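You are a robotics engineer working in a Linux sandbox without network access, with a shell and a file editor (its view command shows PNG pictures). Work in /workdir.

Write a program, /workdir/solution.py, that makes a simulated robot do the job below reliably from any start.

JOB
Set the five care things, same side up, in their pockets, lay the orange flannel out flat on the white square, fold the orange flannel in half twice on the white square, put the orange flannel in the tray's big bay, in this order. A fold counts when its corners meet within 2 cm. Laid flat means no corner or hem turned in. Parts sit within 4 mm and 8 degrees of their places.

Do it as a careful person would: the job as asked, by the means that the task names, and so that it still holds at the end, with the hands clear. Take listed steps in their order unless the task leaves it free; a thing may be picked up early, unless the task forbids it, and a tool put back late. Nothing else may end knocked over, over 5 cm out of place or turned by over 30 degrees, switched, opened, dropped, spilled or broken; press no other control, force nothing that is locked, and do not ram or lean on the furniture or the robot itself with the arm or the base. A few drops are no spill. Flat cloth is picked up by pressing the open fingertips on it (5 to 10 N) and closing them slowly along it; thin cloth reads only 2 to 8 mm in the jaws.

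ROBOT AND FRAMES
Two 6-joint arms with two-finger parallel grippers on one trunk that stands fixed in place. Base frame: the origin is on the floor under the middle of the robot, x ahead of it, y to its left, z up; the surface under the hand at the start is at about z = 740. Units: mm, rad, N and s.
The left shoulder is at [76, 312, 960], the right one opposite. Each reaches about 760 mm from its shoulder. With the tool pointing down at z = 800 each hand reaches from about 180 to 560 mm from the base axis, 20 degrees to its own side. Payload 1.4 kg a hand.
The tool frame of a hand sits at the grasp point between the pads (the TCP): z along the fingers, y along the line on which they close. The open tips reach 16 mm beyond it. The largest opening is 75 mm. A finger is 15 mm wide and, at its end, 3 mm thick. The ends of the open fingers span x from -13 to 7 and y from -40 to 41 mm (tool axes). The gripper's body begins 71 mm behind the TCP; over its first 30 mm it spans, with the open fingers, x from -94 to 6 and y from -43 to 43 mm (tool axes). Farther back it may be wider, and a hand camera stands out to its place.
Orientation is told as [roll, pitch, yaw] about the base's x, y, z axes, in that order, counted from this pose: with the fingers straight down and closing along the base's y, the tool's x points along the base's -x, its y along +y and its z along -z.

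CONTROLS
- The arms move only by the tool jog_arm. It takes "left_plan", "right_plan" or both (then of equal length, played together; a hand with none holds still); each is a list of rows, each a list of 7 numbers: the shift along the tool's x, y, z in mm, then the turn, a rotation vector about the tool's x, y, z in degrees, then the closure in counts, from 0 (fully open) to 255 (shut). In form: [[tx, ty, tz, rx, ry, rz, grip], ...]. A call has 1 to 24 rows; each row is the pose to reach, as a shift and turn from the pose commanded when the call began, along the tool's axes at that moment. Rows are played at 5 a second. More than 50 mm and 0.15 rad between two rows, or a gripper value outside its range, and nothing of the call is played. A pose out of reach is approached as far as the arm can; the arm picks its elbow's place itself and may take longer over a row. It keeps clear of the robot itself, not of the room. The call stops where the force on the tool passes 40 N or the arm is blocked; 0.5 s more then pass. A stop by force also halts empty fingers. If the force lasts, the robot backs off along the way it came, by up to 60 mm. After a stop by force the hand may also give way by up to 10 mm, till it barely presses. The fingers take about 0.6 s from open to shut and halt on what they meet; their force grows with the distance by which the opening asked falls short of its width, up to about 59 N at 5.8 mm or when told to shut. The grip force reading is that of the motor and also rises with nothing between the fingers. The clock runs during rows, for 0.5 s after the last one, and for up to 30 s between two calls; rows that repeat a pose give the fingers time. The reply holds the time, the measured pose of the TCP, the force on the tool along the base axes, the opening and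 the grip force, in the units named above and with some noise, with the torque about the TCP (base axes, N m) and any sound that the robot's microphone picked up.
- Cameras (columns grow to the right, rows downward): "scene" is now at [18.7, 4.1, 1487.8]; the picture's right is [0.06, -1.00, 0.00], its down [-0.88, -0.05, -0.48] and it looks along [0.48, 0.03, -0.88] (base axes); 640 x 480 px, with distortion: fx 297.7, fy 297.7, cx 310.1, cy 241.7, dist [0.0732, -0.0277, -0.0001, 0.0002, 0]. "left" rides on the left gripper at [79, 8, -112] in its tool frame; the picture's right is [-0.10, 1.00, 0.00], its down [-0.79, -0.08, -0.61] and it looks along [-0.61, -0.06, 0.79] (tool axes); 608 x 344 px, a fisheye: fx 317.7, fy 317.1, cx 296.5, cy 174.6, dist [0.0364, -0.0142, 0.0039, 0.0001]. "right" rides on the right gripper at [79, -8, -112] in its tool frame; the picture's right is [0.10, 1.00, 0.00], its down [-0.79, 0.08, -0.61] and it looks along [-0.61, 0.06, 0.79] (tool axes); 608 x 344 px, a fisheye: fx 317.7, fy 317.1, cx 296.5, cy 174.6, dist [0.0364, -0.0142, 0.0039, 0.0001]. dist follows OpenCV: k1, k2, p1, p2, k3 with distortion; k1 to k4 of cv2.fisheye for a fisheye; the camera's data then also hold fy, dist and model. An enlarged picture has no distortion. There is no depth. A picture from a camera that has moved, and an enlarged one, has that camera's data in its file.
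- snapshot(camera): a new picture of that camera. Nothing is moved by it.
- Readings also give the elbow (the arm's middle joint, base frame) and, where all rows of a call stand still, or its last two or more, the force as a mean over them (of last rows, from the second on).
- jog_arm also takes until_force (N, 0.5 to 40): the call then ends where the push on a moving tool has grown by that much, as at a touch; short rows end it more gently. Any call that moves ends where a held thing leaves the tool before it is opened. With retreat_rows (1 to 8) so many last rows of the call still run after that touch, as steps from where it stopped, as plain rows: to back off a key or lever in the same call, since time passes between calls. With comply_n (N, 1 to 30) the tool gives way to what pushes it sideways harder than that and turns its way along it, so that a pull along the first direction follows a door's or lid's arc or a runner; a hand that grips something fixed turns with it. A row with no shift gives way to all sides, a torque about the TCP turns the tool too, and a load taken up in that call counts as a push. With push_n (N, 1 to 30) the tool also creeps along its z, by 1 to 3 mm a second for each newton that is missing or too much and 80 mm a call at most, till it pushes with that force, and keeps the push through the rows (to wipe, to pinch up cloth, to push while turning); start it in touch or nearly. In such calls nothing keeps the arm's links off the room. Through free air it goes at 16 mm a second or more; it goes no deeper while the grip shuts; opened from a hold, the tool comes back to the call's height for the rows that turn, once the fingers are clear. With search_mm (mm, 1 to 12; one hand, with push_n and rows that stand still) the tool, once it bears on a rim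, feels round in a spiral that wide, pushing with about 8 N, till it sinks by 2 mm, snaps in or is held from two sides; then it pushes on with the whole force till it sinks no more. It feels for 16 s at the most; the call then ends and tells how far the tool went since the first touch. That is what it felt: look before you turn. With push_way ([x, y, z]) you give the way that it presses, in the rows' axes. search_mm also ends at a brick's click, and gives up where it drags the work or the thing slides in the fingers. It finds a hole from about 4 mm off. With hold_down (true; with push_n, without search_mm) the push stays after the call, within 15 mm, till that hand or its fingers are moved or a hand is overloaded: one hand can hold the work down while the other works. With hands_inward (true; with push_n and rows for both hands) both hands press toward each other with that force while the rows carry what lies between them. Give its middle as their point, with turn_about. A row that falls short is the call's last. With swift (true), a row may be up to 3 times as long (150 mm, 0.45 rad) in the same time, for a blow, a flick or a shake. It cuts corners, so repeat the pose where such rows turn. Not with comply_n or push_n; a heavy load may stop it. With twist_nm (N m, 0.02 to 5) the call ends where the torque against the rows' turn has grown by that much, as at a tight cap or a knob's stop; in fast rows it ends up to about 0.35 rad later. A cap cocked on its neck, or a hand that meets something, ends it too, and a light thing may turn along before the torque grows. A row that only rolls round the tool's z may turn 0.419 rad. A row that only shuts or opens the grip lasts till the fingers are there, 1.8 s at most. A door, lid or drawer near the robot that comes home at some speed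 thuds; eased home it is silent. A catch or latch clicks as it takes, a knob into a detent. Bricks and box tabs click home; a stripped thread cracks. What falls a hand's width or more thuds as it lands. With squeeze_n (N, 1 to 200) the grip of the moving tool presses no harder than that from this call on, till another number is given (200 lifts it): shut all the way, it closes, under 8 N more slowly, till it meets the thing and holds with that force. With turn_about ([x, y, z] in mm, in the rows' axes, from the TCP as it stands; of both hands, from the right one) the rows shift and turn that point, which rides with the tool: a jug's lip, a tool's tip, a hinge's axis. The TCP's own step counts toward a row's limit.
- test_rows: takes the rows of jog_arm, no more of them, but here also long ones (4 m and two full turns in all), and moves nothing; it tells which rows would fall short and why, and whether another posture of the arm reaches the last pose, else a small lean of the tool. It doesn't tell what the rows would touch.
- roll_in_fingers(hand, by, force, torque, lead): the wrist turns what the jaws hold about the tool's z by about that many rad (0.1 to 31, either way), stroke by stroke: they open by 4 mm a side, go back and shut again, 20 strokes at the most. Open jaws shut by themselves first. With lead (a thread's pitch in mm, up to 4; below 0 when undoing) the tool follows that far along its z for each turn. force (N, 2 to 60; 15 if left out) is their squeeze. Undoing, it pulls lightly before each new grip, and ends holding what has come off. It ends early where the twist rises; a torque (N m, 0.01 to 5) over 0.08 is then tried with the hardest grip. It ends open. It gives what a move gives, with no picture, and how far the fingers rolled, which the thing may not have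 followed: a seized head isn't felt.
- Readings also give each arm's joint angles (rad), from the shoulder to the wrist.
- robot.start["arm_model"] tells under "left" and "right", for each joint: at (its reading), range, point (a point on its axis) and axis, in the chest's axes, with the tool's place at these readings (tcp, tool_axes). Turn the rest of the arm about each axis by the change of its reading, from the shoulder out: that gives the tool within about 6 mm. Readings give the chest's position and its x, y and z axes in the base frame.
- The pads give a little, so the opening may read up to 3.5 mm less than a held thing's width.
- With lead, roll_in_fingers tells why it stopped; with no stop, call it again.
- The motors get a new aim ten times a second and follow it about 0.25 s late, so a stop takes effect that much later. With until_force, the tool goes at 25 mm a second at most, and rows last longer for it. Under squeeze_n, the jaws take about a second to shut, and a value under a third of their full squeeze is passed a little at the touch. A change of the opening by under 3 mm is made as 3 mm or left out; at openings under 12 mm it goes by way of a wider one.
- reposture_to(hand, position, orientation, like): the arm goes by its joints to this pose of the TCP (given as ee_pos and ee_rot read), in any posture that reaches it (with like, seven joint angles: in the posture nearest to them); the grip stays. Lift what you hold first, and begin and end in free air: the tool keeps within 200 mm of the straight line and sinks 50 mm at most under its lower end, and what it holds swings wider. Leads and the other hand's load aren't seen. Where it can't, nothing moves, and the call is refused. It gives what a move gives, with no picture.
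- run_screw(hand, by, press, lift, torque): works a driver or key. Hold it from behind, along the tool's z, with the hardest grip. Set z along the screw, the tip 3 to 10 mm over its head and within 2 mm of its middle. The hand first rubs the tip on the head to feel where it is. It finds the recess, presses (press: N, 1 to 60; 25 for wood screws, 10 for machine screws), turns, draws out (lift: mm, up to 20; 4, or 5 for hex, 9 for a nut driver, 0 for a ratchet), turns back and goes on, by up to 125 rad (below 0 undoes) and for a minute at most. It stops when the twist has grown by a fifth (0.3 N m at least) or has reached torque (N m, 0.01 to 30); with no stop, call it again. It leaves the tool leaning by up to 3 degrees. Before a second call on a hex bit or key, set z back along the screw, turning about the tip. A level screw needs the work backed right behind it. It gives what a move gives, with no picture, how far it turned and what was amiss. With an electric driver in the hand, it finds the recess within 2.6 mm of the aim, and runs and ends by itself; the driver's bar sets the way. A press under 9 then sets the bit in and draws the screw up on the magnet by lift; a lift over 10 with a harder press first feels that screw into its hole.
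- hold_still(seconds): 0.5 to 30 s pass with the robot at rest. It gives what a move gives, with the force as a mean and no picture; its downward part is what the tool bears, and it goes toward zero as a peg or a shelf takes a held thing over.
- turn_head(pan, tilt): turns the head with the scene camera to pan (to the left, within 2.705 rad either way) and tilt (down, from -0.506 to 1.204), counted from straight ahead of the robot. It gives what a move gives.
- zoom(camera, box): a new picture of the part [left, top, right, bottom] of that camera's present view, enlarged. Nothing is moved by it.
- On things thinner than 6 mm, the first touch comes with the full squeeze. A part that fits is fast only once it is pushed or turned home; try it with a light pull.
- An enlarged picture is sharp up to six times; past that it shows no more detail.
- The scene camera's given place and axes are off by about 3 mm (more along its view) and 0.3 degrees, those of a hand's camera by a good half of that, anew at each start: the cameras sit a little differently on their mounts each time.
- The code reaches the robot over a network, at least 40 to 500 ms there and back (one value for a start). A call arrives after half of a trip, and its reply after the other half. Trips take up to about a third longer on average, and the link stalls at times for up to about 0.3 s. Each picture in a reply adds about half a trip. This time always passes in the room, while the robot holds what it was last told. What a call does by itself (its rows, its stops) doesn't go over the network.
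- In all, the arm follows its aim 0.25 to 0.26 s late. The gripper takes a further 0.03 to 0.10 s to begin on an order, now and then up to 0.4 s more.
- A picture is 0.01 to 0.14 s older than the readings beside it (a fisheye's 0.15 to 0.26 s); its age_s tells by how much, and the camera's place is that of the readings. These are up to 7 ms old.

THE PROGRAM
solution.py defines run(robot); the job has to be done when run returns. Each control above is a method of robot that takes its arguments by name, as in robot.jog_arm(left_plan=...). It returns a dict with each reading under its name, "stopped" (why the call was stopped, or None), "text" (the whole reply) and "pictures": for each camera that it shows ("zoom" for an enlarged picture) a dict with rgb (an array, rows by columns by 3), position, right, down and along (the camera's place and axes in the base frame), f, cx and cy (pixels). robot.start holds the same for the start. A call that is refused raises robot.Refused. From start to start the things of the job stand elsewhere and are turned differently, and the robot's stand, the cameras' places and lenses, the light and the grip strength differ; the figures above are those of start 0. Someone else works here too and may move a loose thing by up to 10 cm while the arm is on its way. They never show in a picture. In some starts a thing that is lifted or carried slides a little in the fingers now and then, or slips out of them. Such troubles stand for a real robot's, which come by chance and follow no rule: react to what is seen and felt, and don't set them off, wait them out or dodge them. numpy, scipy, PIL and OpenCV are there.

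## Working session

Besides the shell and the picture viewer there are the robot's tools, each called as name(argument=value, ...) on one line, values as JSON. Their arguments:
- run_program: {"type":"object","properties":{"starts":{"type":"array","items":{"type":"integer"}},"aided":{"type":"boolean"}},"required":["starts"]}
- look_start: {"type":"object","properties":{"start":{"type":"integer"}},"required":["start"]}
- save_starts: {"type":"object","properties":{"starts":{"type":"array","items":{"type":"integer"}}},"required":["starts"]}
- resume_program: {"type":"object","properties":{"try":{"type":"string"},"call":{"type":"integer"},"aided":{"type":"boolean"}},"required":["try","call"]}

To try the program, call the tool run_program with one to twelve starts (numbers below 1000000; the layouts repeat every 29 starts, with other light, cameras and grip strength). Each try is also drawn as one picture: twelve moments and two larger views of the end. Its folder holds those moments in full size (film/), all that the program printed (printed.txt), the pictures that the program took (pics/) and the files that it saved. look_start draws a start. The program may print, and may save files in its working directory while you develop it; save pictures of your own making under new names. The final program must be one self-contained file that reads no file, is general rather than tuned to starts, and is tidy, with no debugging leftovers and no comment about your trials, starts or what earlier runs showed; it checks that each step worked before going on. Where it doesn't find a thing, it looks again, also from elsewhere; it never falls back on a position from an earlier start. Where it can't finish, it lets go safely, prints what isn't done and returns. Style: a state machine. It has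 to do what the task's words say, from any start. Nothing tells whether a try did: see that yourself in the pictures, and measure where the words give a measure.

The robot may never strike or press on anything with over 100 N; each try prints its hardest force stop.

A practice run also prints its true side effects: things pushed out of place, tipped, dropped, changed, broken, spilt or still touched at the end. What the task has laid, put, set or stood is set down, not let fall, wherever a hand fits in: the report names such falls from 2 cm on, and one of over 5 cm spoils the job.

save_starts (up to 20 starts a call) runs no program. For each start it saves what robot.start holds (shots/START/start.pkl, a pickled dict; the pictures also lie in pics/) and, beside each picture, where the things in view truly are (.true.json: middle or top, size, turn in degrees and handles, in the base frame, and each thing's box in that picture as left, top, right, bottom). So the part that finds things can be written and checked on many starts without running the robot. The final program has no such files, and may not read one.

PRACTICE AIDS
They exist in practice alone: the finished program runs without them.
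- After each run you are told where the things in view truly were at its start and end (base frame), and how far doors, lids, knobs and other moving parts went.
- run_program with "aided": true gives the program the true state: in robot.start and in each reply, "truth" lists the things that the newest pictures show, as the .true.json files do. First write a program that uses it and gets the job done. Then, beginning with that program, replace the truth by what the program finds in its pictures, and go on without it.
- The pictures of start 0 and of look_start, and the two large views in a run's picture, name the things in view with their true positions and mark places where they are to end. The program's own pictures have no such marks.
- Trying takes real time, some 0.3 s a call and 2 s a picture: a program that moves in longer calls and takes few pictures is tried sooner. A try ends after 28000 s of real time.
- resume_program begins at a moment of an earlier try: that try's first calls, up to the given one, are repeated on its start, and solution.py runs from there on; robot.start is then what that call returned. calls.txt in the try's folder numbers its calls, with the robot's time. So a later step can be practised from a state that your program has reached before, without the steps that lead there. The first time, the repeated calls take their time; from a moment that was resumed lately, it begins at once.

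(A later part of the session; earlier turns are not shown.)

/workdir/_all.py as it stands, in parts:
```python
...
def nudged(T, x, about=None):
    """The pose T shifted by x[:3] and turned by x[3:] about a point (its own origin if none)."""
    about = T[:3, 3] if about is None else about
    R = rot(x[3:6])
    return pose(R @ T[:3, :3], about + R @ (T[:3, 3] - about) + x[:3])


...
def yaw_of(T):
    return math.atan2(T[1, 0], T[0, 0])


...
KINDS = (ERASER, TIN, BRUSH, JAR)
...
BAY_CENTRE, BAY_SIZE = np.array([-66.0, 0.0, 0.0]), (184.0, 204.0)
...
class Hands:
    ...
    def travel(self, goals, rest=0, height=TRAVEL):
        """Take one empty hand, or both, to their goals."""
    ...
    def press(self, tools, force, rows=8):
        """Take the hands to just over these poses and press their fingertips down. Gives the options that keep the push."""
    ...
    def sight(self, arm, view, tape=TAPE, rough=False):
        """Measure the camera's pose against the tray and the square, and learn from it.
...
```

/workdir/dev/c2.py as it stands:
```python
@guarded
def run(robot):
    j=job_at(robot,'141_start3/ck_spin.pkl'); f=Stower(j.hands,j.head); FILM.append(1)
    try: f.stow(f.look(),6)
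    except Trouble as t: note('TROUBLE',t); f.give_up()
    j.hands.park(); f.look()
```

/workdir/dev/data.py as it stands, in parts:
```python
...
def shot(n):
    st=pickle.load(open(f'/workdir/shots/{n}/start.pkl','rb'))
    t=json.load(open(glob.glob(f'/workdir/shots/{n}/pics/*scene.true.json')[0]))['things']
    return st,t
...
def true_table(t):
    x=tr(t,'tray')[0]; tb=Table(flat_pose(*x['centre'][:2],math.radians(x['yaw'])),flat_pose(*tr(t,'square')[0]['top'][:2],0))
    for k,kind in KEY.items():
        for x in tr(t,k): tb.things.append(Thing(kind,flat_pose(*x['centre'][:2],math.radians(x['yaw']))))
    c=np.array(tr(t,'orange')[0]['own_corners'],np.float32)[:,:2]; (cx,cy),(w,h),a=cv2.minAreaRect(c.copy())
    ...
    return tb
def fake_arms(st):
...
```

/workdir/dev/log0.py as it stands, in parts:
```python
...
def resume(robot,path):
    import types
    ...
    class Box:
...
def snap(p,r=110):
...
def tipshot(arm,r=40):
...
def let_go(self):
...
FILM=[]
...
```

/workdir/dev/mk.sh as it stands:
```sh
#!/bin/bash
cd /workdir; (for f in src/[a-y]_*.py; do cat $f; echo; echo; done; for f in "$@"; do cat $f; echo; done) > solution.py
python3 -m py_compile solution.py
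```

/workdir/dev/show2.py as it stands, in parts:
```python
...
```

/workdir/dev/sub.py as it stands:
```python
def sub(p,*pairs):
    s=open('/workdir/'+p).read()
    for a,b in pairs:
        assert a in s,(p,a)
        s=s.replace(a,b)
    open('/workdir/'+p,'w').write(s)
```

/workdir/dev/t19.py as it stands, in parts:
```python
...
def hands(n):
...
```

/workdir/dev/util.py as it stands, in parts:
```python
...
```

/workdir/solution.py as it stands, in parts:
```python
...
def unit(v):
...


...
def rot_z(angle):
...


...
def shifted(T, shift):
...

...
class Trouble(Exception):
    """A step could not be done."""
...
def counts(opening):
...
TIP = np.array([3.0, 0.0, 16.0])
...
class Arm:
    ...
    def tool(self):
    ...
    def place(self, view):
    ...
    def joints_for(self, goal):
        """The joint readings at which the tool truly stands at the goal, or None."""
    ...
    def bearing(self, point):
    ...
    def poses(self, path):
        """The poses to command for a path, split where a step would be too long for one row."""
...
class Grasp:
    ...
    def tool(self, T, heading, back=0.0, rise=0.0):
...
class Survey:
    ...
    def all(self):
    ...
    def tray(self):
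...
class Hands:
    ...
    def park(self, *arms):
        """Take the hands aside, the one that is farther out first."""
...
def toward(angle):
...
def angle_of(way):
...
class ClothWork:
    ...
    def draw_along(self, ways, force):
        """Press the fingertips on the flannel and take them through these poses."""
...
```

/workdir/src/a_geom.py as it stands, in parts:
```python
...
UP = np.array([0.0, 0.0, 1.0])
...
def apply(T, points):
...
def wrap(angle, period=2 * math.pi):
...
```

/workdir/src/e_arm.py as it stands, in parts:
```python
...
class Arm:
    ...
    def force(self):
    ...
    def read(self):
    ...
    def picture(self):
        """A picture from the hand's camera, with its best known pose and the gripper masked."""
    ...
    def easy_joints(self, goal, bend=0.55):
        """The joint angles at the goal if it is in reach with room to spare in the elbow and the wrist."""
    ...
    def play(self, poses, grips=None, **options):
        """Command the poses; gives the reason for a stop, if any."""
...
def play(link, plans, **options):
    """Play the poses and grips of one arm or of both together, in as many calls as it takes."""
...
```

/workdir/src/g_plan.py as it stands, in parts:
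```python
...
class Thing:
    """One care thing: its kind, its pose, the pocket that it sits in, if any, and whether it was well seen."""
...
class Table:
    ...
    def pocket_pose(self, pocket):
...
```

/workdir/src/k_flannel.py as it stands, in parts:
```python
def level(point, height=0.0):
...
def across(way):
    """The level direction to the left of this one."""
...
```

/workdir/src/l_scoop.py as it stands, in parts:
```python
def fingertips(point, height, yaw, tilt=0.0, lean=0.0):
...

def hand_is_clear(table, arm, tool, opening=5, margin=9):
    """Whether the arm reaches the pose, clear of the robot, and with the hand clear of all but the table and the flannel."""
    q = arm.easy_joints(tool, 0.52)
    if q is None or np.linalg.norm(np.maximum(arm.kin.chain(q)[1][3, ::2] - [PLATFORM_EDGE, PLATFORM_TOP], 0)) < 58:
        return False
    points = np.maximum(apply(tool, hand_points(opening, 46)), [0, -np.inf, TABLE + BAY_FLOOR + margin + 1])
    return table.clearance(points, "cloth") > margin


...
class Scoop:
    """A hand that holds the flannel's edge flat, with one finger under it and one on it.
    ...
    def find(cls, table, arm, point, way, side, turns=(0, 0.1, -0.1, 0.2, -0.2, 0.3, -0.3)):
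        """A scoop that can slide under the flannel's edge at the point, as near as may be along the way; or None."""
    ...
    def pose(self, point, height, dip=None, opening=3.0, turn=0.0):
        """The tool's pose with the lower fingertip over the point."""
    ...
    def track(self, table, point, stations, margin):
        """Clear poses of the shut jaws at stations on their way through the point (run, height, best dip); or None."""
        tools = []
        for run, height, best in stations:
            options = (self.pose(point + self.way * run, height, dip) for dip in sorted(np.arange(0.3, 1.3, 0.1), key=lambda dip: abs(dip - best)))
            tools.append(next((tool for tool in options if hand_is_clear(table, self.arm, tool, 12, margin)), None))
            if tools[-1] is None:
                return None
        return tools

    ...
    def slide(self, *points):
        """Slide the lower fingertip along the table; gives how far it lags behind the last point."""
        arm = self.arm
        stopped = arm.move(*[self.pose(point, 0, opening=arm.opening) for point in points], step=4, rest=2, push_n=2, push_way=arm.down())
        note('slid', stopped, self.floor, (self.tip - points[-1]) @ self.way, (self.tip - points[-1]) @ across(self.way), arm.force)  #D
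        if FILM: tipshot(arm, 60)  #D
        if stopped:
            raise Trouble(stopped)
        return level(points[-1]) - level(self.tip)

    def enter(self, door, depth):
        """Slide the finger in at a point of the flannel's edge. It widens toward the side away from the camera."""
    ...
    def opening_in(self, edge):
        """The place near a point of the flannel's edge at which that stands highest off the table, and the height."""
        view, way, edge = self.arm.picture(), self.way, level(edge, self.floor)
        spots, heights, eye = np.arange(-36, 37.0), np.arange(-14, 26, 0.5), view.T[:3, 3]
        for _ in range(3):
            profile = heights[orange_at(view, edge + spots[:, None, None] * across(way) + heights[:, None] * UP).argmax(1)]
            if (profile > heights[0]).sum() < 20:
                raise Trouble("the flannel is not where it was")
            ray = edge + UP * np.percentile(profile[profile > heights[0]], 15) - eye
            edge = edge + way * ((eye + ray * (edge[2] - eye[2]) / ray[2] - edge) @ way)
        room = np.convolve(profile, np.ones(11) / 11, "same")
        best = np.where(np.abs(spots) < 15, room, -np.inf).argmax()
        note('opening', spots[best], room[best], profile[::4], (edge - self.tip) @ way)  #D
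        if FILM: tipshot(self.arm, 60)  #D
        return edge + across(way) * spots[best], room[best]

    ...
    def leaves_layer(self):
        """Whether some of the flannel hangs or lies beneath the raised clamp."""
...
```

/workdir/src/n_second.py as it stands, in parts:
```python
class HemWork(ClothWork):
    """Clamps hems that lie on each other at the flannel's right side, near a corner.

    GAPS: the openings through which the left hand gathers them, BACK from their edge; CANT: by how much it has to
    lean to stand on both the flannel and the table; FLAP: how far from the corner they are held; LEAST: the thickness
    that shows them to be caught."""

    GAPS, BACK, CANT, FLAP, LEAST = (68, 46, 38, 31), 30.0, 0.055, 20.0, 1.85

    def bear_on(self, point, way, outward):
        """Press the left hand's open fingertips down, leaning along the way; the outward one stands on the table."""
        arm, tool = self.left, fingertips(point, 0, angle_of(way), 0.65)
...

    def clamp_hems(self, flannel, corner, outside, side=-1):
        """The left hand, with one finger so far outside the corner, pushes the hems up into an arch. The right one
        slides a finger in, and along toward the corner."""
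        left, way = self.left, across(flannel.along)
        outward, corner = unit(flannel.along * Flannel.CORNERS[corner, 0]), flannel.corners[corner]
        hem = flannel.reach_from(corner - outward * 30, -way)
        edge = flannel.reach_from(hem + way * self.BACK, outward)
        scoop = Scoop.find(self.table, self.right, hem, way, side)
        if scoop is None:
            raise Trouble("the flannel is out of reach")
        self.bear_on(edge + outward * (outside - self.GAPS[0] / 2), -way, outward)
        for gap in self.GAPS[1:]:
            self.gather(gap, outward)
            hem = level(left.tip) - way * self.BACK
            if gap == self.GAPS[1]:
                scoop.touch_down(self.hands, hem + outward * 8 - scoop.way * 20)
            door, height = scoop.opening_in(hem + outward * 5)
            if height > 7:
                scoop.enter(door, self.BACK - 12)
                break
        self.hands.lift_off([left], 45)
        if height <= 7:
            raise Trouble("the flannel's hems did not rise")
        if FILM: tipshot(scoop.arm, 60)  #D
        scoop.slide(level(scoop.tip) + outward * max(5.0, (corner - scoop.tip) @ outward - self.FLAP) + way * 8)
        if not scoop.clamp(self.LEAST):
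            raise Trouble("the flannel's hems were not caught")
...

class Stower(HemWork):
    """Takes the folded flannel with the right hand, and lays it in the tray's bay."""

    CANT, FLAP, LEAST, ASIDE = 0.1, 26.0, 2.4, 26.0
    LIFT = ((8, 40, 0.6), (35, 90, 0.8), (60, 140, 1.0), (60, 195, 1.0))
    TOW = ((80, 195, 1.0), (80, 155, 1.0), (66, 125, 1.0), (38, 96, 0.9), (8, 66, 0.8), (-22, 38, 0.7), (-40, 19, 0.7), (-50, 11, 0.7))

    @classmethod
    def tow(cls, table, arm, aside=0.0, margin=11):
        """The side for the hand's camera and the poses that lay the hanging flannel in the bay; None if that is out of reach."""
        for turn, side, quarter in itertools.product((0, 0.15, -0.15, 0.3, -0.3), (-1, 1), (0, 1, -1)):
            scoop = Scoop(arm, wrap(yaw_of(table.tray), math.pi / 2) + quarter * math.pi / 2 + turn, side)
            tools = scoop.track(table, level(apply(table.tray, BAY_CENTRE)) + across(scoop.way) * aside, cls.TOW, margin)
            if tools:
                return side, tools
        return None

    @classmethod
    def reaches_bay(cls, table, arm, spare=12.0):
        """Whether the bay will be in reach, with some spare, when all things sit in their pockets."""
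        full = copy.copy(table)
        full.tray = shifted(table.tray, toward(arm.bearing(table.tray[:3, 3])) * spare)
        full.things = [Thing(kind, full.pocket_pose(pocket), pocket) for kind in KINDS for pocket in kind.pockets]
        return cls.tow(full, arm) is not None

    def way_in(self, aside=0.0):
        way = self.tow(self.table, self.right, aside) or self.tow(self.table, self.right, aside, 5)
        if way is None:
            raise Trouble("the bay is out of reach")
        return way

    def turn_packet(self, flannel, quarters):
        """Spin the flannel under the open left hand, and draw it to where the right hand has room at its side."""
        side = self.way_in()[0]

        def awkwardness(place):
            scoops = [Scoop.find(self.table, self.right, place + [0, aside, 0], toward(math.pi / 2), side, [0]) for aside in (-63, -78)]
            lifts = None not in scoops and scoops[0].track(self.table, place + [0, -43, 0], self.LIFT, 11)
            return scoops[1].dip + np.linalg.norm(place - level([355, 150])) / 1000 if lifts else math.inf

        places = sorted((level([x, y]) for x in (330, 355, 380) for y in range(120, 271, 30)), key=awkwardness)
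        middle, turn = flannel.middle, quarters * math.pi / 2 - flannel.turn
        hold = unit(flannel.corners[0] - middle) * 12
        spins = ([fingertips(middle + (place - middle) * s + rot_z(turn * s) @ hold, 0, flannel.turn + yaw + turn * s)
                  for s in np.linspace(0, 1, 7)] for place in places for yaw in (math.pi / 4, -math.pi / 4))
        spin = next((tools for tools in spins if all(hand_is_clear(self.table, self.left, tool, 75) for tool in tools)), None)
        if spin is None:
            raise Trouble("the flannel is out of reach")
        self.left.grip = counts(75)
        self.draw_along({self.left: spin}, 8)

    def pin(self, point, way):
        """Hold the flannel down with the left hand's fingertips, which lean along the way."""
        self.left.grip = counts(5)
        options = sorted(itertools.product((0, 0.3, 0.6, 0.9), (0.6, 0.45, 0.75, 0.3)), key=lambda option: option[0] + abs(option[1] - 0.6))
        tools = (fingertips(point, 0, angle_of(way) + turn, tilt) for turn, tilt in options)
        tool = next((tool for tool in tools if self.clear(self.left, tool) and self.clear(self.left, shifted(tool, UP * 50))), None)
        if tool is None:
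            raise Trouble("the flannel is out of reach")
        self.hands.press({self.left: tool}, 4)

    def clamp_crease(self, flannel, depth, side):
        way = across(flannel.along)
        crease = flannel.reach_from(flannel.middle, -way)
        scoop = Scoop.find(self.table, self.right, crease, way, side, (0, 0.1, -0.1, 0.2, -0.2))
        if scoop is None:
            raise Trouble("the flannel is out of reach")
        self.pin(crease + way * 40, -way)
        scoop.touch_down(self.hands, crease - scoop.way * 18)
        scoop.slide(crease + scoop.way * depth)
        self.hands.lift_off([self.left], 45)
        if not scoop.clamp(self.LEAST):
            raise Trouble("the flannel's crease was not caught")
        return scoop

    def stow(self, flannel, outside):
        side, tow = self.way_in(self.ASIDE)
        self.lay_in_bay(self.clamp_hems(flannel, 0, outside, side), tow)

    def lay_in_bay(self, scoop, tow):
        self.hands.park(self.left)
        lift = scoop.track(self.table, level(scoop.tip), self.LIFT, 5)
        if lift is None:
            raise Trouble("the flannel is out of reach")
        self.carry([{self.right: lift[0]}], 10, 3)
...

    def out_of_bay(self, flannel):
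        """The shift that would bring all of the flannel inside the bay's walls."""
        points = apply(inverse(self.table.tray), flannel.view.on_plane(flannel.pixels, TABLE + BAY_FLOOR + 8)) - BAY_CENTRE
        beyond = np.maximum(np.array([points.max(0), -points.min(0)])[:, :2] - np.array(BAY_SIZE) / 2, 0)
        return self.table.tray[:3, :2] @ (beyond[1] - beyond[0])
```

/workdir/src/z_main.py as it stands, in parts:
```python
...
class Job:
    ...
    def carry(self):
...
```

```bash
cd /workdir; cat > /tmp/e.py <<'E'
exec(open('/workdir/dev/sub.py').read())
sub('src/l_scoop.py',('''        """Clear poses of the shut jaws at stations on their way through the point (run, height, best dip); or None."""
        tools = []
        for run, height, best in stations:
            options = (self.pose(point + self.way * run, height, dip) for dip in sorted(np.arange(0.3, 1.3, 0.1), key=lambda dip: abs(dip - best)))
            tools.append(next((tool for tool in options if hand_is_clear(table, self.arm, tool, 12, margin)), None))
''','''        """Clear poses of the shut jaws at stations about the point (ahead, to the left, height, best dip); or None."""
        tools = []
        for run, aside, height, best in stations:
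            options = (self.pose(point + self.way * run + across(self.way) * aside, height, dip)
                       for dip in sorted(np.arange(0.3, 1.25, 0.1), key=lambda dip: abs(dip - best)))
            tools.append(next((tool for tool in options if hand_is_clear(table, self.arm, tool, 12, margin, 2.84)), None))
'''),
('''def hand_is_clear(table, arm, tool, opening=5, margin=9):
    """Whether the arm reaches the pose, clear of the robot, and with the hand clear of all but the table and the flannel."""
    q = arm.easy_joints(tool, 0.52)
    if q is None or np''','''def hand_is_clear(table, arm, tool, opening=5, margin=9, fold=math.pi):
    """Whether the arm reaches the pose with its elbow folded no more than told, clear of the robot,
    and with the hand clear of all but the table and the flannel."""
    q = arm.easy_joints(tool, 0.52)
    if q is None or q[2] > fold or np'''))
E
python3 /tmp/e.py; dev/mk.sh; cat > dev/t22.py <<'E'
exec(open('/workdir/dev/data.py').read())
import sys,time
def note(*a): pass
TOW=((72,0,195,1.0),(72,0,150,1.0),(62,0,122,1.0),(38,4,96,0.9),(10,14,66,0.8),(-18,28,38,0.7),(-34,37,19,0.7),(-42,42,11,0.7))
for n in eval(sys.argv[1]):
    st,t=shot(n); tb=true_table(t); A=fake_arms(st); R=A[1]
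    tb.things=[Thing(kind, tb.pocket_pose(pocket), pocket) for kind in KINDS for pocket in kind.pockets]
    out=[n,apply(tb.tray,BAY_CENTRE)[:2].round(),round(math.degrees(yaw_of(tb.tray)))]
    for quarter in (0,1,-1):
        for side in (-1,1):
            s=Scoop(R,wrap(yaw_of(tb.tray),math.pi/2)+quarter*math.pi/2,side)
            T=s.track(tb,level(apply(tb.tray,BAY_CENTRE)),TOW,9)
            out.append(f'q{quarter}s{side}:'+(''.join('%x'%round(10*math.asin(-t[2,2])) for t in T) if T else '-'))
    print(*out)
E
OMP_NUM_THREADS=1 python3 dev/t22.py 'range(29)'
```

```text
0 [ 609. -220.] 153 q0s-1:- q0s1:889988aa q1s-1:56788777 q1s1:- q-1s-1:- q-1s1:-
1 [ 693. -236.] 157 q0s-1:- q0s1:- q1s-1:- q1s1:- q-1s-1:- q-1s1:-
2 [ 602. -305.] 110 q0s-1:9aa98777 q0s1:aaa98777 q1s-1:- q1s1:- q-1s-1:- q-1s1:-
3 [ 393. -255.] 90 q0s-1:aaa989aa q0s1:aaa98789 q1s-1:aaa98779 q1s1:- q-1s-1:- q-1s1:aaa988aa
4 [ 288. -142.] 3 q0s-1:- q0s1:- q1s-1:- q1s1:- q-1s-1:- q-1s1:aaa98889
5 [ 512. -277.] 77 q0s-1:aaa98777 q0s1:aaa98777 q1s-1:aaa98779 q1s1:- q-1s-1:- q-1s1:-
6 [ 339. -217.] 83 q0s-1:- q0s1:aaa988aa q1s-1:aaa98779 q1s1:- q-1s-1:- q-1s1:aaa988aa
7 [ 423. -278.] 88 q0s-1:aaa98899 q0s1:aaa98778 q1s-1:aaa98779 q1s1:- q-1s-1:- q-1s1:aaa988aa
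8 [ 570. -220.] 168 q0s-1:- q0s1:aaa988aa q1s-1:46788777 q1s1:- q-1s-1:- q-1s1:-
9 [ 467. -168.] -176 q0s-1:aaa988bc q0s1:aaa988aa q1s-1:aaa98777 q1s1:- q-1s-1:- q-1s1:-
10 [ 404. -232.] -2 q0s-1:aaa9899a q0s1:aaa98789 q1s-1:aaa98777 q1s1:- q-1s-1:- q-1s1:aaa98899
11 [ 555. -235.] 115 q0s-1:aaa98777 q0s1:aaa98777 q1s-1:- q1s1:- q-1s-1:- q-1s1:-
12 [ 584. -253.] 177 q0s-1:aaa988bc q0s1:aaa988aa q1s-1:- q1s1:- q-1s-1:- q-1s1:-
13 [ 553. -138.] -156 q0s-1:aaa988bc q0s1:aaa988aa q1s-1:- q1s1:- q-1s-1:- q-1s1:-
14 [ 531. -184.] 180 q0s-1:aaa988bc q0s1:aaa988aa q1s-1:57998777 q1s1:- q-1s-1:- q-1s1:-
15 [ 556. -262.] 1 q0s-1:aaa98779 q0s1:aaa98779 q1s-1:- q1s1:- q-1s-1:- q-1s1:-
16 [ 538. -305.] 179 q0s-1:aaa988bc q0s1:aaa988aa q1s-1:- q1s1:- q-1s-1:- q-1s1:-
17 [ 358. -186.] 1 q0s-1:- q0s1:aaa9879a q1s-1:aaa98777 q1s1:- q-1s-1:- q-1s1:aaa98899
18 [ 678. -140.] -157 q0s-1:667888bc q0s1:778988aa q1s-1:- q1s1:- q-1s-1:- q-1s1:-
19 [ 524. -115.] 173 q0s-1:- q0s1:aaa988aa q1s-1:89a98777 q1s1:- q-1s-1:- q-1s1:-
20 [ 585. -139.] -94 q0s-1:aaa98777 q0s1:9aa98777 q1s-1:- q1s1:- q-1s-1:- q-1s1:-
21 [ 512. -187.] 11 q0s-1:aaa98779 q0s1:aaa98779 q1s-1:- q1s1:- q-1s-1:- q-1s1:-
22 [ 725. -178.] -146 q0s-1:- q0s1:556888aa q1s-1:- q1s1:- q-1s-1:- q-1s1:-
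23 [ 481. -197.] 179 q0s-1:aaa988bc q0s1:aaa988aa q1s-1:aaa98777 q1s1:- q-1s-1:- q-1s1:-
24 [ 485. -135.] -33 q0s-1:- q0s1:aaa98779 q1s-1:aaa98777 q1s1:- q-1s-1:- q-1s1:-
25 [ 379. -207.] -8 q0s-1:- q0s1:aaa98779 q1s-1:aaa98777 q1s1:- q-1s-1:- q-1s1:baa9899a
26 [ 424. -153.] -4 q0s-1:- q0s1:aaa98779 q1s-1:aaa98777 q1s1:- q-1s-1:- q-1s1:-
27 [ 529. -152.] -92 q0s-1:aaa98777 q0s1:aaa98777 q1s-1:689988bc q1s1:- q-1s-1:- q-1s1:-
28 [ 737. -253.] 169 q0s-1:- q0s1:- q1s-1:- q1s1:- q-1s-1:- q-1s1:-
```

```bash
cd /workdir; cat > /tmp/e.py <<'E'
import re
s=open('/workdir/src/n_second.py').read()
a=s.index('class Stower')
s=s[:a]+'''class Stower(HemWork):
    """Takes the folded flannel by its corners with the right hand, and lays it in the tray's bay."""

    CANT, FLAP, LEAST = 0.1, 24.0, 2.4
    LIFT = ((8, 0, 40, 0.6), (35, 0, 90, 0.8), (60, 0, 140, 1.0), (60, 0, 190, 1.0))
    TOW = np.array([(72, 0, 190, 1.0), (72, 0, 150, 1.0), (62, 0, 122, 1.0), (38, 4, 96, 0.9), (10, 14, 66, 0.8),
                    (-18, 28, 38, 0.7), (-34, 37, 19, 0.7), (-42, 42, 11, 0.7)])

    @classmethod
    def tows(cls, table, arm, margin):
        """The ways to lay the hanging flannel in the bay, each as its awkwardness, the side for the camera and the poses."""
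        for turn, share, side, quarter in itertools.product((0, 0.15, -0.15, 0.3, -0.3), (1, 0.6), (-1, 1), (0, 1, -1)):
            scoop = Scoop(arm, wrap(yaw_of(table.tray), math.pi / 2) + quarter * math.pi / 2 + turn, side)
            tools = scoop.track(table, level(apply(table.tray, BAY_CENTRE)), cls.TOW * [1, share, 1, 1], margin)
            if tools:
                dips = np.arcsin([-tool[2, 2] for tool in tools])
                yield np.abs(dips - cls.TOW[:, 3]).sum() + 3 * abs(turn) + 0.5 * side - share, side, tools

    @classmethod
    def reaches_bay(cls, table, arm, spare=12.0):
        """Whether the bay will be in reach, with some spare, when all things sit in their pockets."""
        full = copy.copy(table)
        full.tray = shifted(table.tray, toward(arm.bearing(table.tray[:3, 3])) * spare)
        full.things = [Thing(kind, full.pocket_pose(pocket), pocket) for kind in KINDS for pocket in kind.pockets]
        return any(cls.tows(full, arm, 11))

    def way_in(self):
        """The side for the hand's camera, and the poses that lay the flannel in the bay."""
        tows = list(self.tows(self.table, self.right, 11)) or list(self.tows(self.table, self.right, 5))
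        if not tows:
            raise Trouble("the bay is out of reach")
        note('tow', *min(tows, key=lambda tow: tow[0])[:2], len(tows))  #D
        return min(tows, key=lambda tow: tow[0])[1:]

    def awkwardness(self, place, side):
        """How hard it is for the right hand to take the flannel from this place."""
        scoops = [Scoop.find(self.table, self.right, place + [-40, aside, 0], toward(math.pi / 2), side, [0]) for aside in (-63, -78)]
        lifts = None not in scoops and scoops[0].track(self.table, place + [-40, -43, 0], self.LIFT, 11)
        return scoops[1].dip + np.linalg.norm(place - level([355, 150])) / 1000 if lifts else math.inf

    def lies_ready(self, flannel, spare):
        return abs(flannel.turn) < 0.25 + spare / 100 and self.awkwardness(flannel.middle, self.way_in()[0]) < 0.6 + spare / 50

    def draw_near(self, flannel):
        """Draw the flannel under the open left hand to where the right hand has room at its side."""
        side, middle, turn = self.way_in()[0], flannel.middle, -flannel.turn
        places = sorted((level([x, y]) for x in (340, 360, 385) for y in range(120, 271, 30)), key=lambda place: self.awkwardness(place, side))
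        hold = unit(flannel.corners[0] - middle) * 12
        spins = ([fingertips(middle + (place - middle) * s + rot_z(turn * s) @ hold, 0, flannel.turn + yaw + turn * s)
                  for s in np.linspace(0, 1, 7)] for place in places for yaw in (math.pi / 4, -math.pi / 4))
        spin = next((tools for tools in spins if all(hand_is_clear(self.table, self.left, tool, 75) for tool in tools)), None)
        if spin is None:
            raise Trouble("the flannel is out of reach")
        self.left.grip = counts(75)
        self.draw_along({self.left: spin}, 8)

    def stow(self, flannel, outside):
        side, tow = self.way_in()
        scoop = self.clamp_hems(flannel, 0, outside, side)
        self.hands.park(self.left)
        lift = scoop.track(self.table, level(scoop.tip), self.LIFT, 5)
        if lift is None:
            raise Trouble("the flannel is out of reach")
        self.carry([{self.right: lift[0]}], 10, 3)
        if scoop.leaves_layer():
            raise Trouble("a layer of the flannel was missed")
        self.carry([{self.right: tool} for tool in lift[1:]], 16, 1)
        if FILM: snap(self.right.tip, 120)  #D
        self.carry([{self.right: tow[0]}], 22, 4)
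        self.carry([{self.right: tool} for tool in tow[1:4]], 12, 1)
        if FILM: snap(self.right.tip, 140)  #D
        self.carry([{self.right: tool} for tool in tow[4:]], 12, 2)
        note('towed', self.right.tip - apply(tow[-1], TIP), self.right.force)  #D
        if FILM: snap(self.right.tip, 140)  #D
        self.let_go(self.right)

'''+s[s.index('    def out_of_bay'):]
open('/workdir/src/n_second.py','w').write(s)
exec(open('/workdir/dev/sub.py').read())
sub('src/l_scoop.py',("        if FILM: tipshot(arm, 60)  #D\n        if stopped","        if FILM[1:]: tipshot(arm, 60)  #D\n        if stopped"),
 ("        if FILM: tipshot(self.arm, 60)  #D\n        return edge","        if FILM[1:]: tipshot(self.arm, 60)  #D\n        return edge"))
E
python3 /tmp/e.py; dev/mk.sh dev/log0.py src/z_main.py dev/c2.py; cat > /tmp/t.py <<'E'
import numpy as np,time
np.set_printoptions(suppress=True,precision=2,linewidth=200)
exec(open('/workdir/solution.py').read())
j=resume(None,'/workdir/runs/141_start3/ck_spin.pkl'); R=j.hands.right
t=time.time()
for c,s,tow in sorted(Stower.tows(j.table,R,11),key=lambda t:t[0])[:5]:
    print(round(c,2),s,round(math.degrees(angle_of(tow[0][:3,2]))),''.join('%x'%round(10*math.asin(-t[2,2])) for t in tow),R.joints_for(tow[-1]))
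print(time.time()-t)
E
python3 /tmp/t.py
```

```text
-1.2 -1 91 aaa9877a [-0.44  0.75  1.84  0.81  1.02 -0.49]
-0.85 -1 82 aaa98779 [-0.51  0.74  1.92  0.74  0.9  -0.42]
-0.8 -1 91 aaa9877a [-0.42  0.78  1.76  0.84  1.01 -0.47]
-0.65 -1 99 aaa9878a [-0.41  0.81  1.72  0.93  1.05 -0.62]
-0.5 -1 73 aaa98778 [-0.57  0.73  2.02  0.64  0.79 -0.35]
0.29763245582580566
```

```bash
cd /workdir; sed -i 's/(-18, 28, 38, 0.7), (-34, 37, 19, 0.7), (-42, 42, 11, 0.7)/(-17, 28, 38, 0.7), (-31, 37, 19, 0.7), (-37, 42, 11, 0.7)/' src/n_second.py;  dev/mk.sh dev/log0.py src/z_main.py dev/c2.py; python3 /tmp/t.py
```

```text
-1.4 -1 91 aaa98778 [-0.5   0.88  1.72  0.97  0.87 -0.63]
-1.0 -1 91 aaa98778 [-0.48  0.91  1.64  1.    0.86 -0.6 ]
-0.95 -1 82 aaa98778 [-0.53  0.8   1.87  0.8   0.82 -0.49]
-0.75 -1 99 aaa9877a [-0.4   0.8   1.74  0.91  1.05 -0.61]
-0.55 -1 82 aaa98778 [-0.51  0.84  1.79  0.83  0.82 -0.46]
0.28710246086120605
```

resume_program(try="141_start3", call=438, aided=true)

```text
start 3: the program ran to its end; ended at 983 s after 26 calls; force stops 1, the hardest at 40 N; side effects: none; picture: runs/146_start3/film.png
truly, at the start (base frame, mm): wooden care tray middle [393.0, -189.0, 751.0], turned 90.0 degrees; small wax tin middle [714.0, 284.0, 753.0], turned 76.0 degrees; crepe eraser middle [557.0, -420.0, 754.0], turned 129.0 degrees; small wax tin middle [250.0, -471.0, 753.0], turned -49.0 degrees; cream jar middle [355.0, 362.0, 764.0], turned -156.0 degrees; welt brush middle [430.0, 504.0, 758.0], turned 4.0 degrees; orange flannel middle [491.0, 185.0, 749.0], its own corners [[398.0, 99.0, 741.0], [533.0, 30.0, 743.0], [588.0, 272.0, 741.0], [446.0, 336.0, 741.0]], 57% lying open; white square top [347.0, 180.0, 740.0], turned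 -90.0 degrees; tray's big bay top [393.0, -255.0, 745.0], turned 90.0 degrees
truly, at the end (base frame, mm): wooden care tray middle [381.0, -241.0, 751.0], turned 91.0 degrees; small wax tin middle [450.0, -172.0, 762.0], turned -15.0 degrees; crepe eraser middle [310.0, -110.0, 763.0], turned 91.0 degrees; small wax tin middle [313.0, -175.0, 762.0], turned 22.0 degrees; cream jar middle [379.0, -175.0, 773.0], turned 106.0 degrees; welt brush middle [417.0, -107.0, 767.0], turned -89.0 degrees; orange flannel middle [329.0, 123.0, 745.0], its own corners [[288.0, 59.0, 741.0], [285.0, 56.0, 742.0], [278.0, 55.0, 743.0], [282.0, 51.0, 746.0]], 27% lying open; white square top [347.0, 180.0, 740.0], turned -90.0 degrees; tray's big bay top [382.0, -307.0, 745.0], turned 91.0 degrees
```

```bash
cd /workdir; cat runs/146*/notes.txt | cut -c1-200; python3 dev/show2.py 4 400 146/zoom/1:
```

```text
[0] resumed 141_start3/ck_spin.pkl 0.1
[2] flannel [[279.0, 63.0], [404.0, 74.0], [373.0, 200.0], [262.0, 185.0]] [127, 122, 140, 129, 190, 176] 126 TRUE2 max 8 rel [1, -3] [-2, 1] [-4, 2] at [278.0, 65.0, 741.0]
[2] tow -1.4 -1 39
[5] sight left [1.07, -0.61, -0.97] [0.03, -0.19, -0.08] 0.9 300
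[7] pressed None (array([-1.04039882,  0.97331446,  2.47186553]), array([-0.53,  2.87,  7.27]))
[7] borne [-0.53, 2.87, 7.27] [-1.04, 0.97, 2.47]
[8] borne [-1.85, 11.76, 26.02] [-1.07, 1.01, 2.19]
[9] gathered 49.4 [298.46, 92.6, 741.69] [-2.4, 3.3, 8.4] stopped in row 4 (left hand): the force on the tool passed its limit at 40 N (the readings are from after the stop); the commanded pose is now
[10] gathered 46.4 [300.2, 91.94, 742.7] [-1.02, 0.8, 1.69] None
[13] pressed None (array([-2.82693987,  0.02894309,  5.41680647]), array([-0.71, -2.53,  3.48]))
[14] opening -7.0 1.0 [-0.5, -0.5, 0.0, 0.0, 0.5, 0.5, 1.0, 1.0, 1.0, 1.0, 1.0, 1.0, 1.0, 1.0, 1.0, 1.5, 6.0, -14.0, -14.0] 20.26
[15] gathered 36.5 [305.19, 91.97, 742.43] [-2.57, 0.62, 3.89] None
[16] opening 0.0 2.18 [0.0, 0.0, 0.0, 0.0, 0.5, 0.5, 0.5, 1.0, 2.0, 2.5, 2.0, 1.5, 1.0, 1.0, 1.5, 2.0, 3.0, -14.0, 23.0] 17.98
[17] gathered 29.3 [309.88, 91.57, 742.95] [-1.45, 0.18, 2.93] None
[18] opening -3.0 2.27 [0.0, 0.0, 0.0, 0.0, 0.5, 0.5, 1.0, 1.5, 2.5, 2.5, 1.0, -0.5, -0.5, 0.0, 0.5, 2.0, -14.0, -14.0, 22.5] 17.78
[19] TROUBLE the flannel's hems did not rise
[26] flannel [[283.0, 52.0], [406.0, 72.0], [371.0, 197.0], [252.0, 170.0]] [127, 123, 129, 129, 187, 173] 127 TRUE2 max 11 rel [-3, -3] [-10, -4] [-6, -8] at [288.0, 59.0, 741.0]
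```

View /workdir/v/o.png

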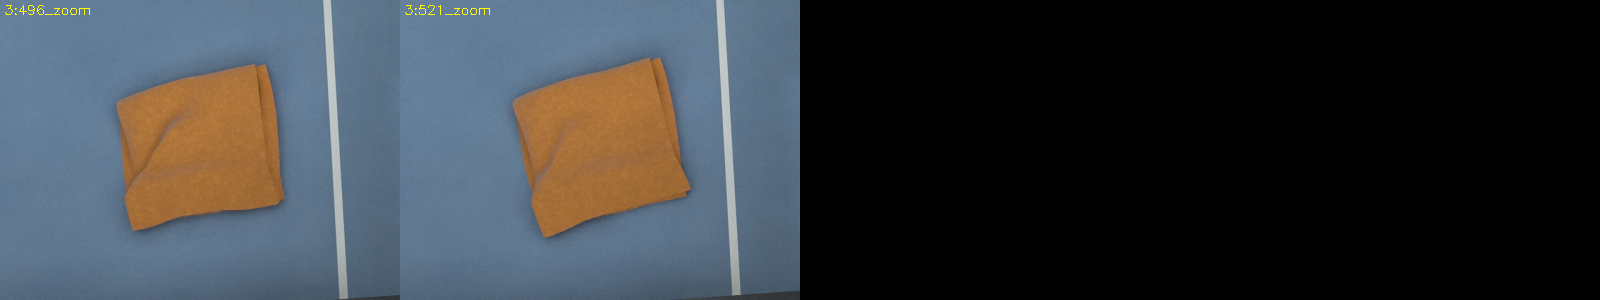

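```bash
cd /workdir; cat > /tmp/t.py <<'E'
import numpy as np,time,sys
np.set_printoptions(suppress=True,precision=1,linewidth=200)
exec(open('/workdir/solution.py').read())
j=resume(None,'/workdir/runs/141_start3/ck_spin.pkl'); L=j.hands.left
for run in sys.argv[1:]:
    st,LOG,_=pickle.load(open(f'runs/{run}/log.pkl','rb'))
    for i,(n,k,r) in enumerate(LOG[:21],1):
        if n=='jog_arm' and 'left_plan' in k:
            j.link.last=r; t=apply(L.tool,TIP+np.outer([-.5,.5],[0,L.opening,0])); t=t[np.argsort(t[:,0])]-[0,0,740]
            print(run[:3],i,k.get('push_n',''),L.opening,'outer',t[0],'inner',t[1],'step %.1f'%(t[1,2]-t[0,2]),L.force,np.round(L.torque*100))
E
python3 /tmp/t.py 144_start3 145_start3 146_start3
```

```text
144 3  68.2 outer [261.9  93.9  26.8] inner [329.3 102.4  32.3] step 5.5 [ 0.1 -0.7  0.4] [4. 1. 5.]
144 4  68.2 outer [265.6  91.6  27.2] inner [333.  100.   33.7] step 6.5 [-0.1 -0.2  1.2] [5. 6. 1.]
144 6  68.2 outer [263.6  92.6   9.8] inner [331.  101.   16.2] step 6.4 [-0.2  0.2  0.9] [2. 4. 4.]
144 7 3 68.1 outer [263.3  90.1   0.8] inner [330.7  98.    7. ] step 6.2 [-0.8  2.5  5.9] [  6.  51. -24.]
144 8  68.0 outer [262.8  90.2  -0.1] inner [330.1  98.2   5.4] step 5.4 [-2.2 13.4 29.2] [  1. 105. -54.]
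144 9  44.9 outer [283.   87.7   0.7] inner [327.5  92.6   4.1] step 3.4 [-5.7  5.4 16.4] [-3. -2.  0.]
144 16  38.6 outer [294.8  88.3   0.7] inner [333.   92.6   4.5] step 3.8 [-3.2  1.9  8.5] [-3. 15. -2.]
144 20  39.1 outer [291.7  92.6  40.6] inner [330.3  97.   44.2] step 3.6 [-1.1  1.  -0.9] [-1. -2. -3.]
145 3  68.2 outer [263.7  93.7  26.9] inner [331.1 102.1  32.5] step 5.6 [-0.1 -0.3  0.4] [5. 2. 5.]
145 4  68.2 outer [267.2  92.   27.1] inner [334.6 100.4  33.6] step 6.5 [-0.4  0.1  1.1] [5. 6. 1.]
145 6  68.2 outer [266.3  92.3   9.9] inner [333.7 100.6  16.5] step 6.6 [-0.2  0.1  1.1] [2. 2. 1.]
145 7 3 68.1 outer [264.7  90.3   0.4] inner [332.   98.3   6.8] step 6.4 [-0.1  2.4  6.5] [  8.  69. -35.]
145 8  68.0 outer [264.7  90.5   0.1] inner [332.   98.5   6. ] step 5.8 [-1.6 12.3 27.3] [  2.  99. -47.]
145 9  44.2 outer [283.2  89.3   0.6] inner [327.   94.2   3.8] step 3.2 [-5.6  5.1 14.7] [ 2. -3. -1.]
145 16  36.5 outer [293.3  88.8   0.7] inner [329.4  92.7   4. ] step 3.3 [-3.6  2.3  7.6] [-3.  2. -1.]
145 20  30.4 outer [301.4  89.4   1. ] inner [331.4  92.7   4. ] step 3.1 [-2.8  0.7  5. ] [-2. -7.  1.]
146 3  68.2 outer [263.1  94.2  26.4] inner [330.6 102.5  31.9] step 5.5 [ 0.1 -0.6  0.4] [4. 1. 5.]
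146 4  68.2 outer [267.1  91.9  27. ] inner [334.5 100.3  33.6] step 6.6 [-0.1 -0.3  1.2] [5. 6. 1.]
146 6  68.2 outer [265.9  91.8  10.1] inner [333.3  99.9  16.7] step 6.6 [0.1 0.2 1. ] [2. 4. 3.]
146 7 3 68.0 outer [264.5  91.1   0.5] inner [331.8  99.    6.5] step 6.1 [-0.5  2.9  7.3] [  6.  77. -39.]
146 8  68.1 outer [264.4  91.1   0.3] inner [331.8  99.1   6.1] step 5.8 [-1.9 11.8 26. ] [  2.  91. -46.]
146 9  49.4 outer [273.1  90.4   1.1] inner [322.1  95.9   4.3] step 3.2 [-2.4  3.3  8.4] [ 3. -9. -6.]
146 10  46.4 outer [276.4  89.8   2.2] inner [322.4  95.1   5.2] step 3.1 [-1.   0.8  1.7] [-2. -2.  2.]
146 15  36.5 outer [286.3  90.3   2.2] inner [322.4  94.6   4.7] step 2.5 [-2.6  0.6  3.9] [-1. -9.  4.]
146 17  29.3 outer [294.5  90.4   2.9] inner [323.6  93.7   4.9] step 2.0 [-1.4  0.2  2.9] [2. 0. 5.]
146 19  32.2 outer [290.7  91.6  44.2] inner [322.6  95.2  46.3] step 2.1 [-1.   1.3 -1.1] [-2. -2. -2.]
146 21  32.2 outer [214.9 575.8 202.7] inner [232.8 549.  202.9] step 0.1 [-1.1 -1.2 -0.5] [ 0. -5.  0.]
```

```bash
cd /workdir; cat > /tmp/e.py <<'E'
s=open('/workdir/src/n_second.py').read()
a=s.index('    GAPS: the openings'); b=s.index('    def clamp_hems')
s=s[:a]+'''    GAPS: the openings through which the left hand gathers them, BACK from their edge; THICK: how high they lie when
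    pressed; FLAP: how far from the corner they are held; LEAST: the jaws' reading that shows them to be caught."""

    GAPS, BACK, THICK, FLAP, LEAST = (68, 48, 39, 31), 25.0, 1.9, 20.0, 1.85

    def bear_down(self, way, force=13.0):
        """Press the left hand's fingertips down, and a little along the way, since they lean against it."""
        arm = self.left
        for give in (0.1, 0.16, 0.25, 0.35):
            note('borne', arm.force, arm.torque)  #D
            if arm.force[2] > force - 4:
                break
            arm.play([shifted(arm.aim, (way * 0.9 - UP) * give * (force - arm.force[2]))] * 2)

    def gather(self, gap, outward):
        """Close the left hand's fingers by the outward one alone, which stays on the table and pushes the flannel's edge."""
        arm = self.left
        for _ in range(3):
            gaps, tip = np.linspace(arm.opening, gap, 6)[[1, 2, 3, 4, 5, 5]], apply(arm.aim, TIP)
            moves = [[*(outward * (g - arm.opening) / 2), *(across(outward) * self.THICK * (1 / g - 1 / arm.opening))] for g in gaps]
            stopped = arm.play([nudged(arm.aim, move, tip) for move in moves], [counts(g) for g in gaps])
            note('gathered', arm.opening, arm.tip, arm.force, stopped)  #D
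            if not stopped or arm.opening < gap + 3:
                break

    def straddle(self, edge, way, outward, outside):
        """Set the left hand's open fingertips down, the one on the flannel and the other so far outside its edge."""
        arm, point = self.left, edge + outward * (outside - self.GAPS[0] / 2)
        tool = nudged(fingertips(point, 0, angle_of(-way), 0.65), [0, 0, 0, *(across(outward) * self.THICK / self.GAPS[0])], point)
        arm.grip = counts(self.GAPS[0])
        self.hands.travel({arm: shifted(tool, UP * 30)}, 4)
        self.hands.sight(arm, arm.picture(), rough=True)
        self.hands.press({arm: tool}, 3)

'''+s[b:]
open('/workdir/src/n_second.py','w').write(s)
exec(open('/workdir/dev/sub.py').read())
sub('src/n_second.py',("        self.bear_on(edge + outward * (outside - self.GAPS[0] / 2), -way, outward)\n","        self.straddle(edge, way, outward, outside)\n"),
("            self.gather(gap, outward)\n","            self.bear_down(way)\n            self.gather(gap, outward)\n"),
("scoop.enter(door, self.BACK - 12)","scoop.enter(door, self.BACK - 9)"),
("    CANT, FLAP, LEAST = 0.1, 24.0, 2.4","    THICK, FLAP, LEAST = 3.7, 24.0, 2.4"))
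E
python3 /tmp/e.py; sed -i 's/FILM.append(1)/FILM.extend([1,1])/' dev/c2.py; sed -i 's/        if FILM\[1:\]: tipshot(arm, 60)  #D/        if FILM[2:]: tipshot(arm, 60)  #D/' src/l_scoop.py; grep -n "def nudged" -A8 src/a_geom.py; dev/mk.sh dev/log0.py src/z_main.py dev/c2.py
```

```text
(no output)
```

resume_program(try="141_start3", call=438, aided=true)

```text
start 3: the program ran to its end; ended at 995 s after 43 calls; force stops 0; side effects: none; picture: runs/147_start3/film.png
truly, at the start (base frame, mm): wooden care tray middle [393.0, -189.0, 751.0], turned 90.0 degrees; small wax tin middle [714.0, 284.0, 753.0], turned 76.0 degrees; crepe eraser middle [557.0, -420.0, 754.0], turned 129.0 degrees; small wax tin middle [250.0, -471.0, 753.0], turned -49.0 degrees; cream jar middle [355.0, 362.0, 764.0], turned -156.0 degrees; welt brush middle [430.0, 504.0, 758.0], turned 4.0 degrees; orange flannel middle [491.0, 185.0, 749.0], its own corners [[398.0, 99.0, 741.0], [533.0, 30.0, 743.0], [588.0, 272.0, 741.0], [446.0, 336.0, 741.0]], 57% lying open; white square top [347.0, 180.0, 740.0], turned -90.0 degrees; tray's big bay top [393.0, -255.0, 745.0], turned 90.0 degrees
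truly, at the end (base frame, mm): wooden care tray middle [381.0, -241.0, 751.0], turned 91.0 degrees; small wax tin middle [450.0, -172.0, 762.0], turned -15.0 degrees; crepe eraser middle [310.0, -110.0, 763.0], turned 91.0 degrees; small wax tin middle [313.0, -175.0, 762.0], turned 22.0 degrees; cream jar middle [379.0, -175.0, 773.0], turned 106.0 degrees; welt brush middle [417.0, -107.0, 767.0], turned -89.0 degrees; orange flannel middle [385.0, -293.0, 753.0], its own corners [[335.0, -357.0, 747.0], [335.0, -357.0, 749.0], [331.0, -356.0, 750.0], [333.0, -359.0, 752.0]], 25% lying open; white square top [347.0, 180.0, 740.0], turned -90.0 degrees; tray's big bay top [382.0, -307.0, 745.0], turned 91.0 degrees
```

```bash
cd /workdir; cat runs/147*/notes.txt | cut -c1-200; python3 /tmp/t.py 147_start3; python3 dev/show2.py 4 400 147/zoom/2:
```

```text
[0] resumed 141_start3/ck_spin.pkl 0.1
[2] flannel [[279.0, 63.0], [404.0, 74.0], [373.0, 200.0], [262.0, 185.0]] [127, 122, 140, 129, 190, 176] 126 TRUE2 max 8 rel [1, -3] [-2, 1] [-4, 2] at [278.0, 65.0, 741.0]
[2] tow -1.4 -1 39
[5] sight left [1.01, -0.41, -1.08] [0.06, -0.16, -0.08] 0.92 293
[7] pressed None (array([0.73643191, 0.29598913, 1.62224115]), array([-0.26,  0.51,  2.27]))
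[7] borne [-0.26, 0.51, 2.27] [0.08, -0.07, 0.02]
[8] borne [-2.0, 3.2, 10.6] [0.1, -0.11, 0.02]
[9] gathered 47.1 [310.69, 87.16, 741.76] [-0.7, -0.4, 3.7] None
[12] pressed None (array([-1.05870839, -0.22846514,  5.23520003]), array([-0.51, -2.69,  3.52]))
[13] opening 14.0 10.5 [0.0, 0.0, 0.0, 0.0, 0.5, 1.0, 1.5, 2.0, 2.5, 3.5, 4.5, 6.5, 9.5, 12.5, 10.5, 3.5, 9.5, -14.0, -14.0] 17.41
[16] slid None 5.28 -0.84 -0.72 [-0.02, -2.33, 2.74]
[17] slid None 5.28 -1.09 -0.47 [0.88, -3.75, 2.93]
[21] slid None 5.28 -0.41 -2.24 [1.98, -4.66, 4.61]
[23] shut right 4.0 47.9 None
[29] beneath 0.0 4.0
[33] snap TRUE2 max 6 rel [2, 0] [-4, 1] [-3, -1] at [266.0, 137.0, 938.0]
[36] snap TRUE2 max 6 rel [2, 0] [-4, 1] [-3, -1] at [368.0, -277.0, 844.0]
[37] towed [-0.11, 8.33, 3.66] [2.06, -0.37, 1.86]
[38] snap TRUE2 max 6 rel [2, 0] [-4, 2] [-3, -1] at [332.0, -346.0, 764.0]
[43] flannel [[337.0, -366.0], [433.0, -362.0], [448.0, -232.0], [318.0, -242.0]] [156, 121, 122, 126, 182, 191] 127 TRUE2 max 6 rel [0, 0] [-4, 1] [-2, -2] at [335.0, -357.0, 747.0]
147 3  68.2 outer [264.6  88.9  28.3] inner [332.2  97.4  30.7] step 2.4 [ 0.1 -0.7  0.4] [5. 1. 5.]
147 4  68.2 outer [267.9  86.8  28.7] inner [335.5  95.2  32. ] step 3.4 [ 0.  -0.2  1.1] [5. 6. 1.]
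147 6  68.2 outer [266.8  87.   12.3] inner [334.4  95.3  15.6] step 3.4 [0.1 0.1 1. ] [2. 4. 3.]
147 7 3 68.2 outer [266.7  85.4   1. ] inner [334.3  93.4   4.5] step 3.5 [-0.3  0.5  2.3] [ 8. -7.  2.]
147 8  68.1 outer [266.9  85.8   0.8] inner [334.5  93.9   4.1] step 3.3 [-2.   3.2 10.6] [ 10. -11.   2.]
147 9  47.1 outer [286.6  84.9   1.2] inner [333.2  90.4   4.6] step 3.4 [-0.7 -0.4  3.7] [ 2. -4.  8.]
147 18  47.2 outer [285.8  85.   42.7] inner [332.6  90.5  45.9] step 3.2 [-0.7 -0.1 -1.3] [-4.  0.  3.]
```

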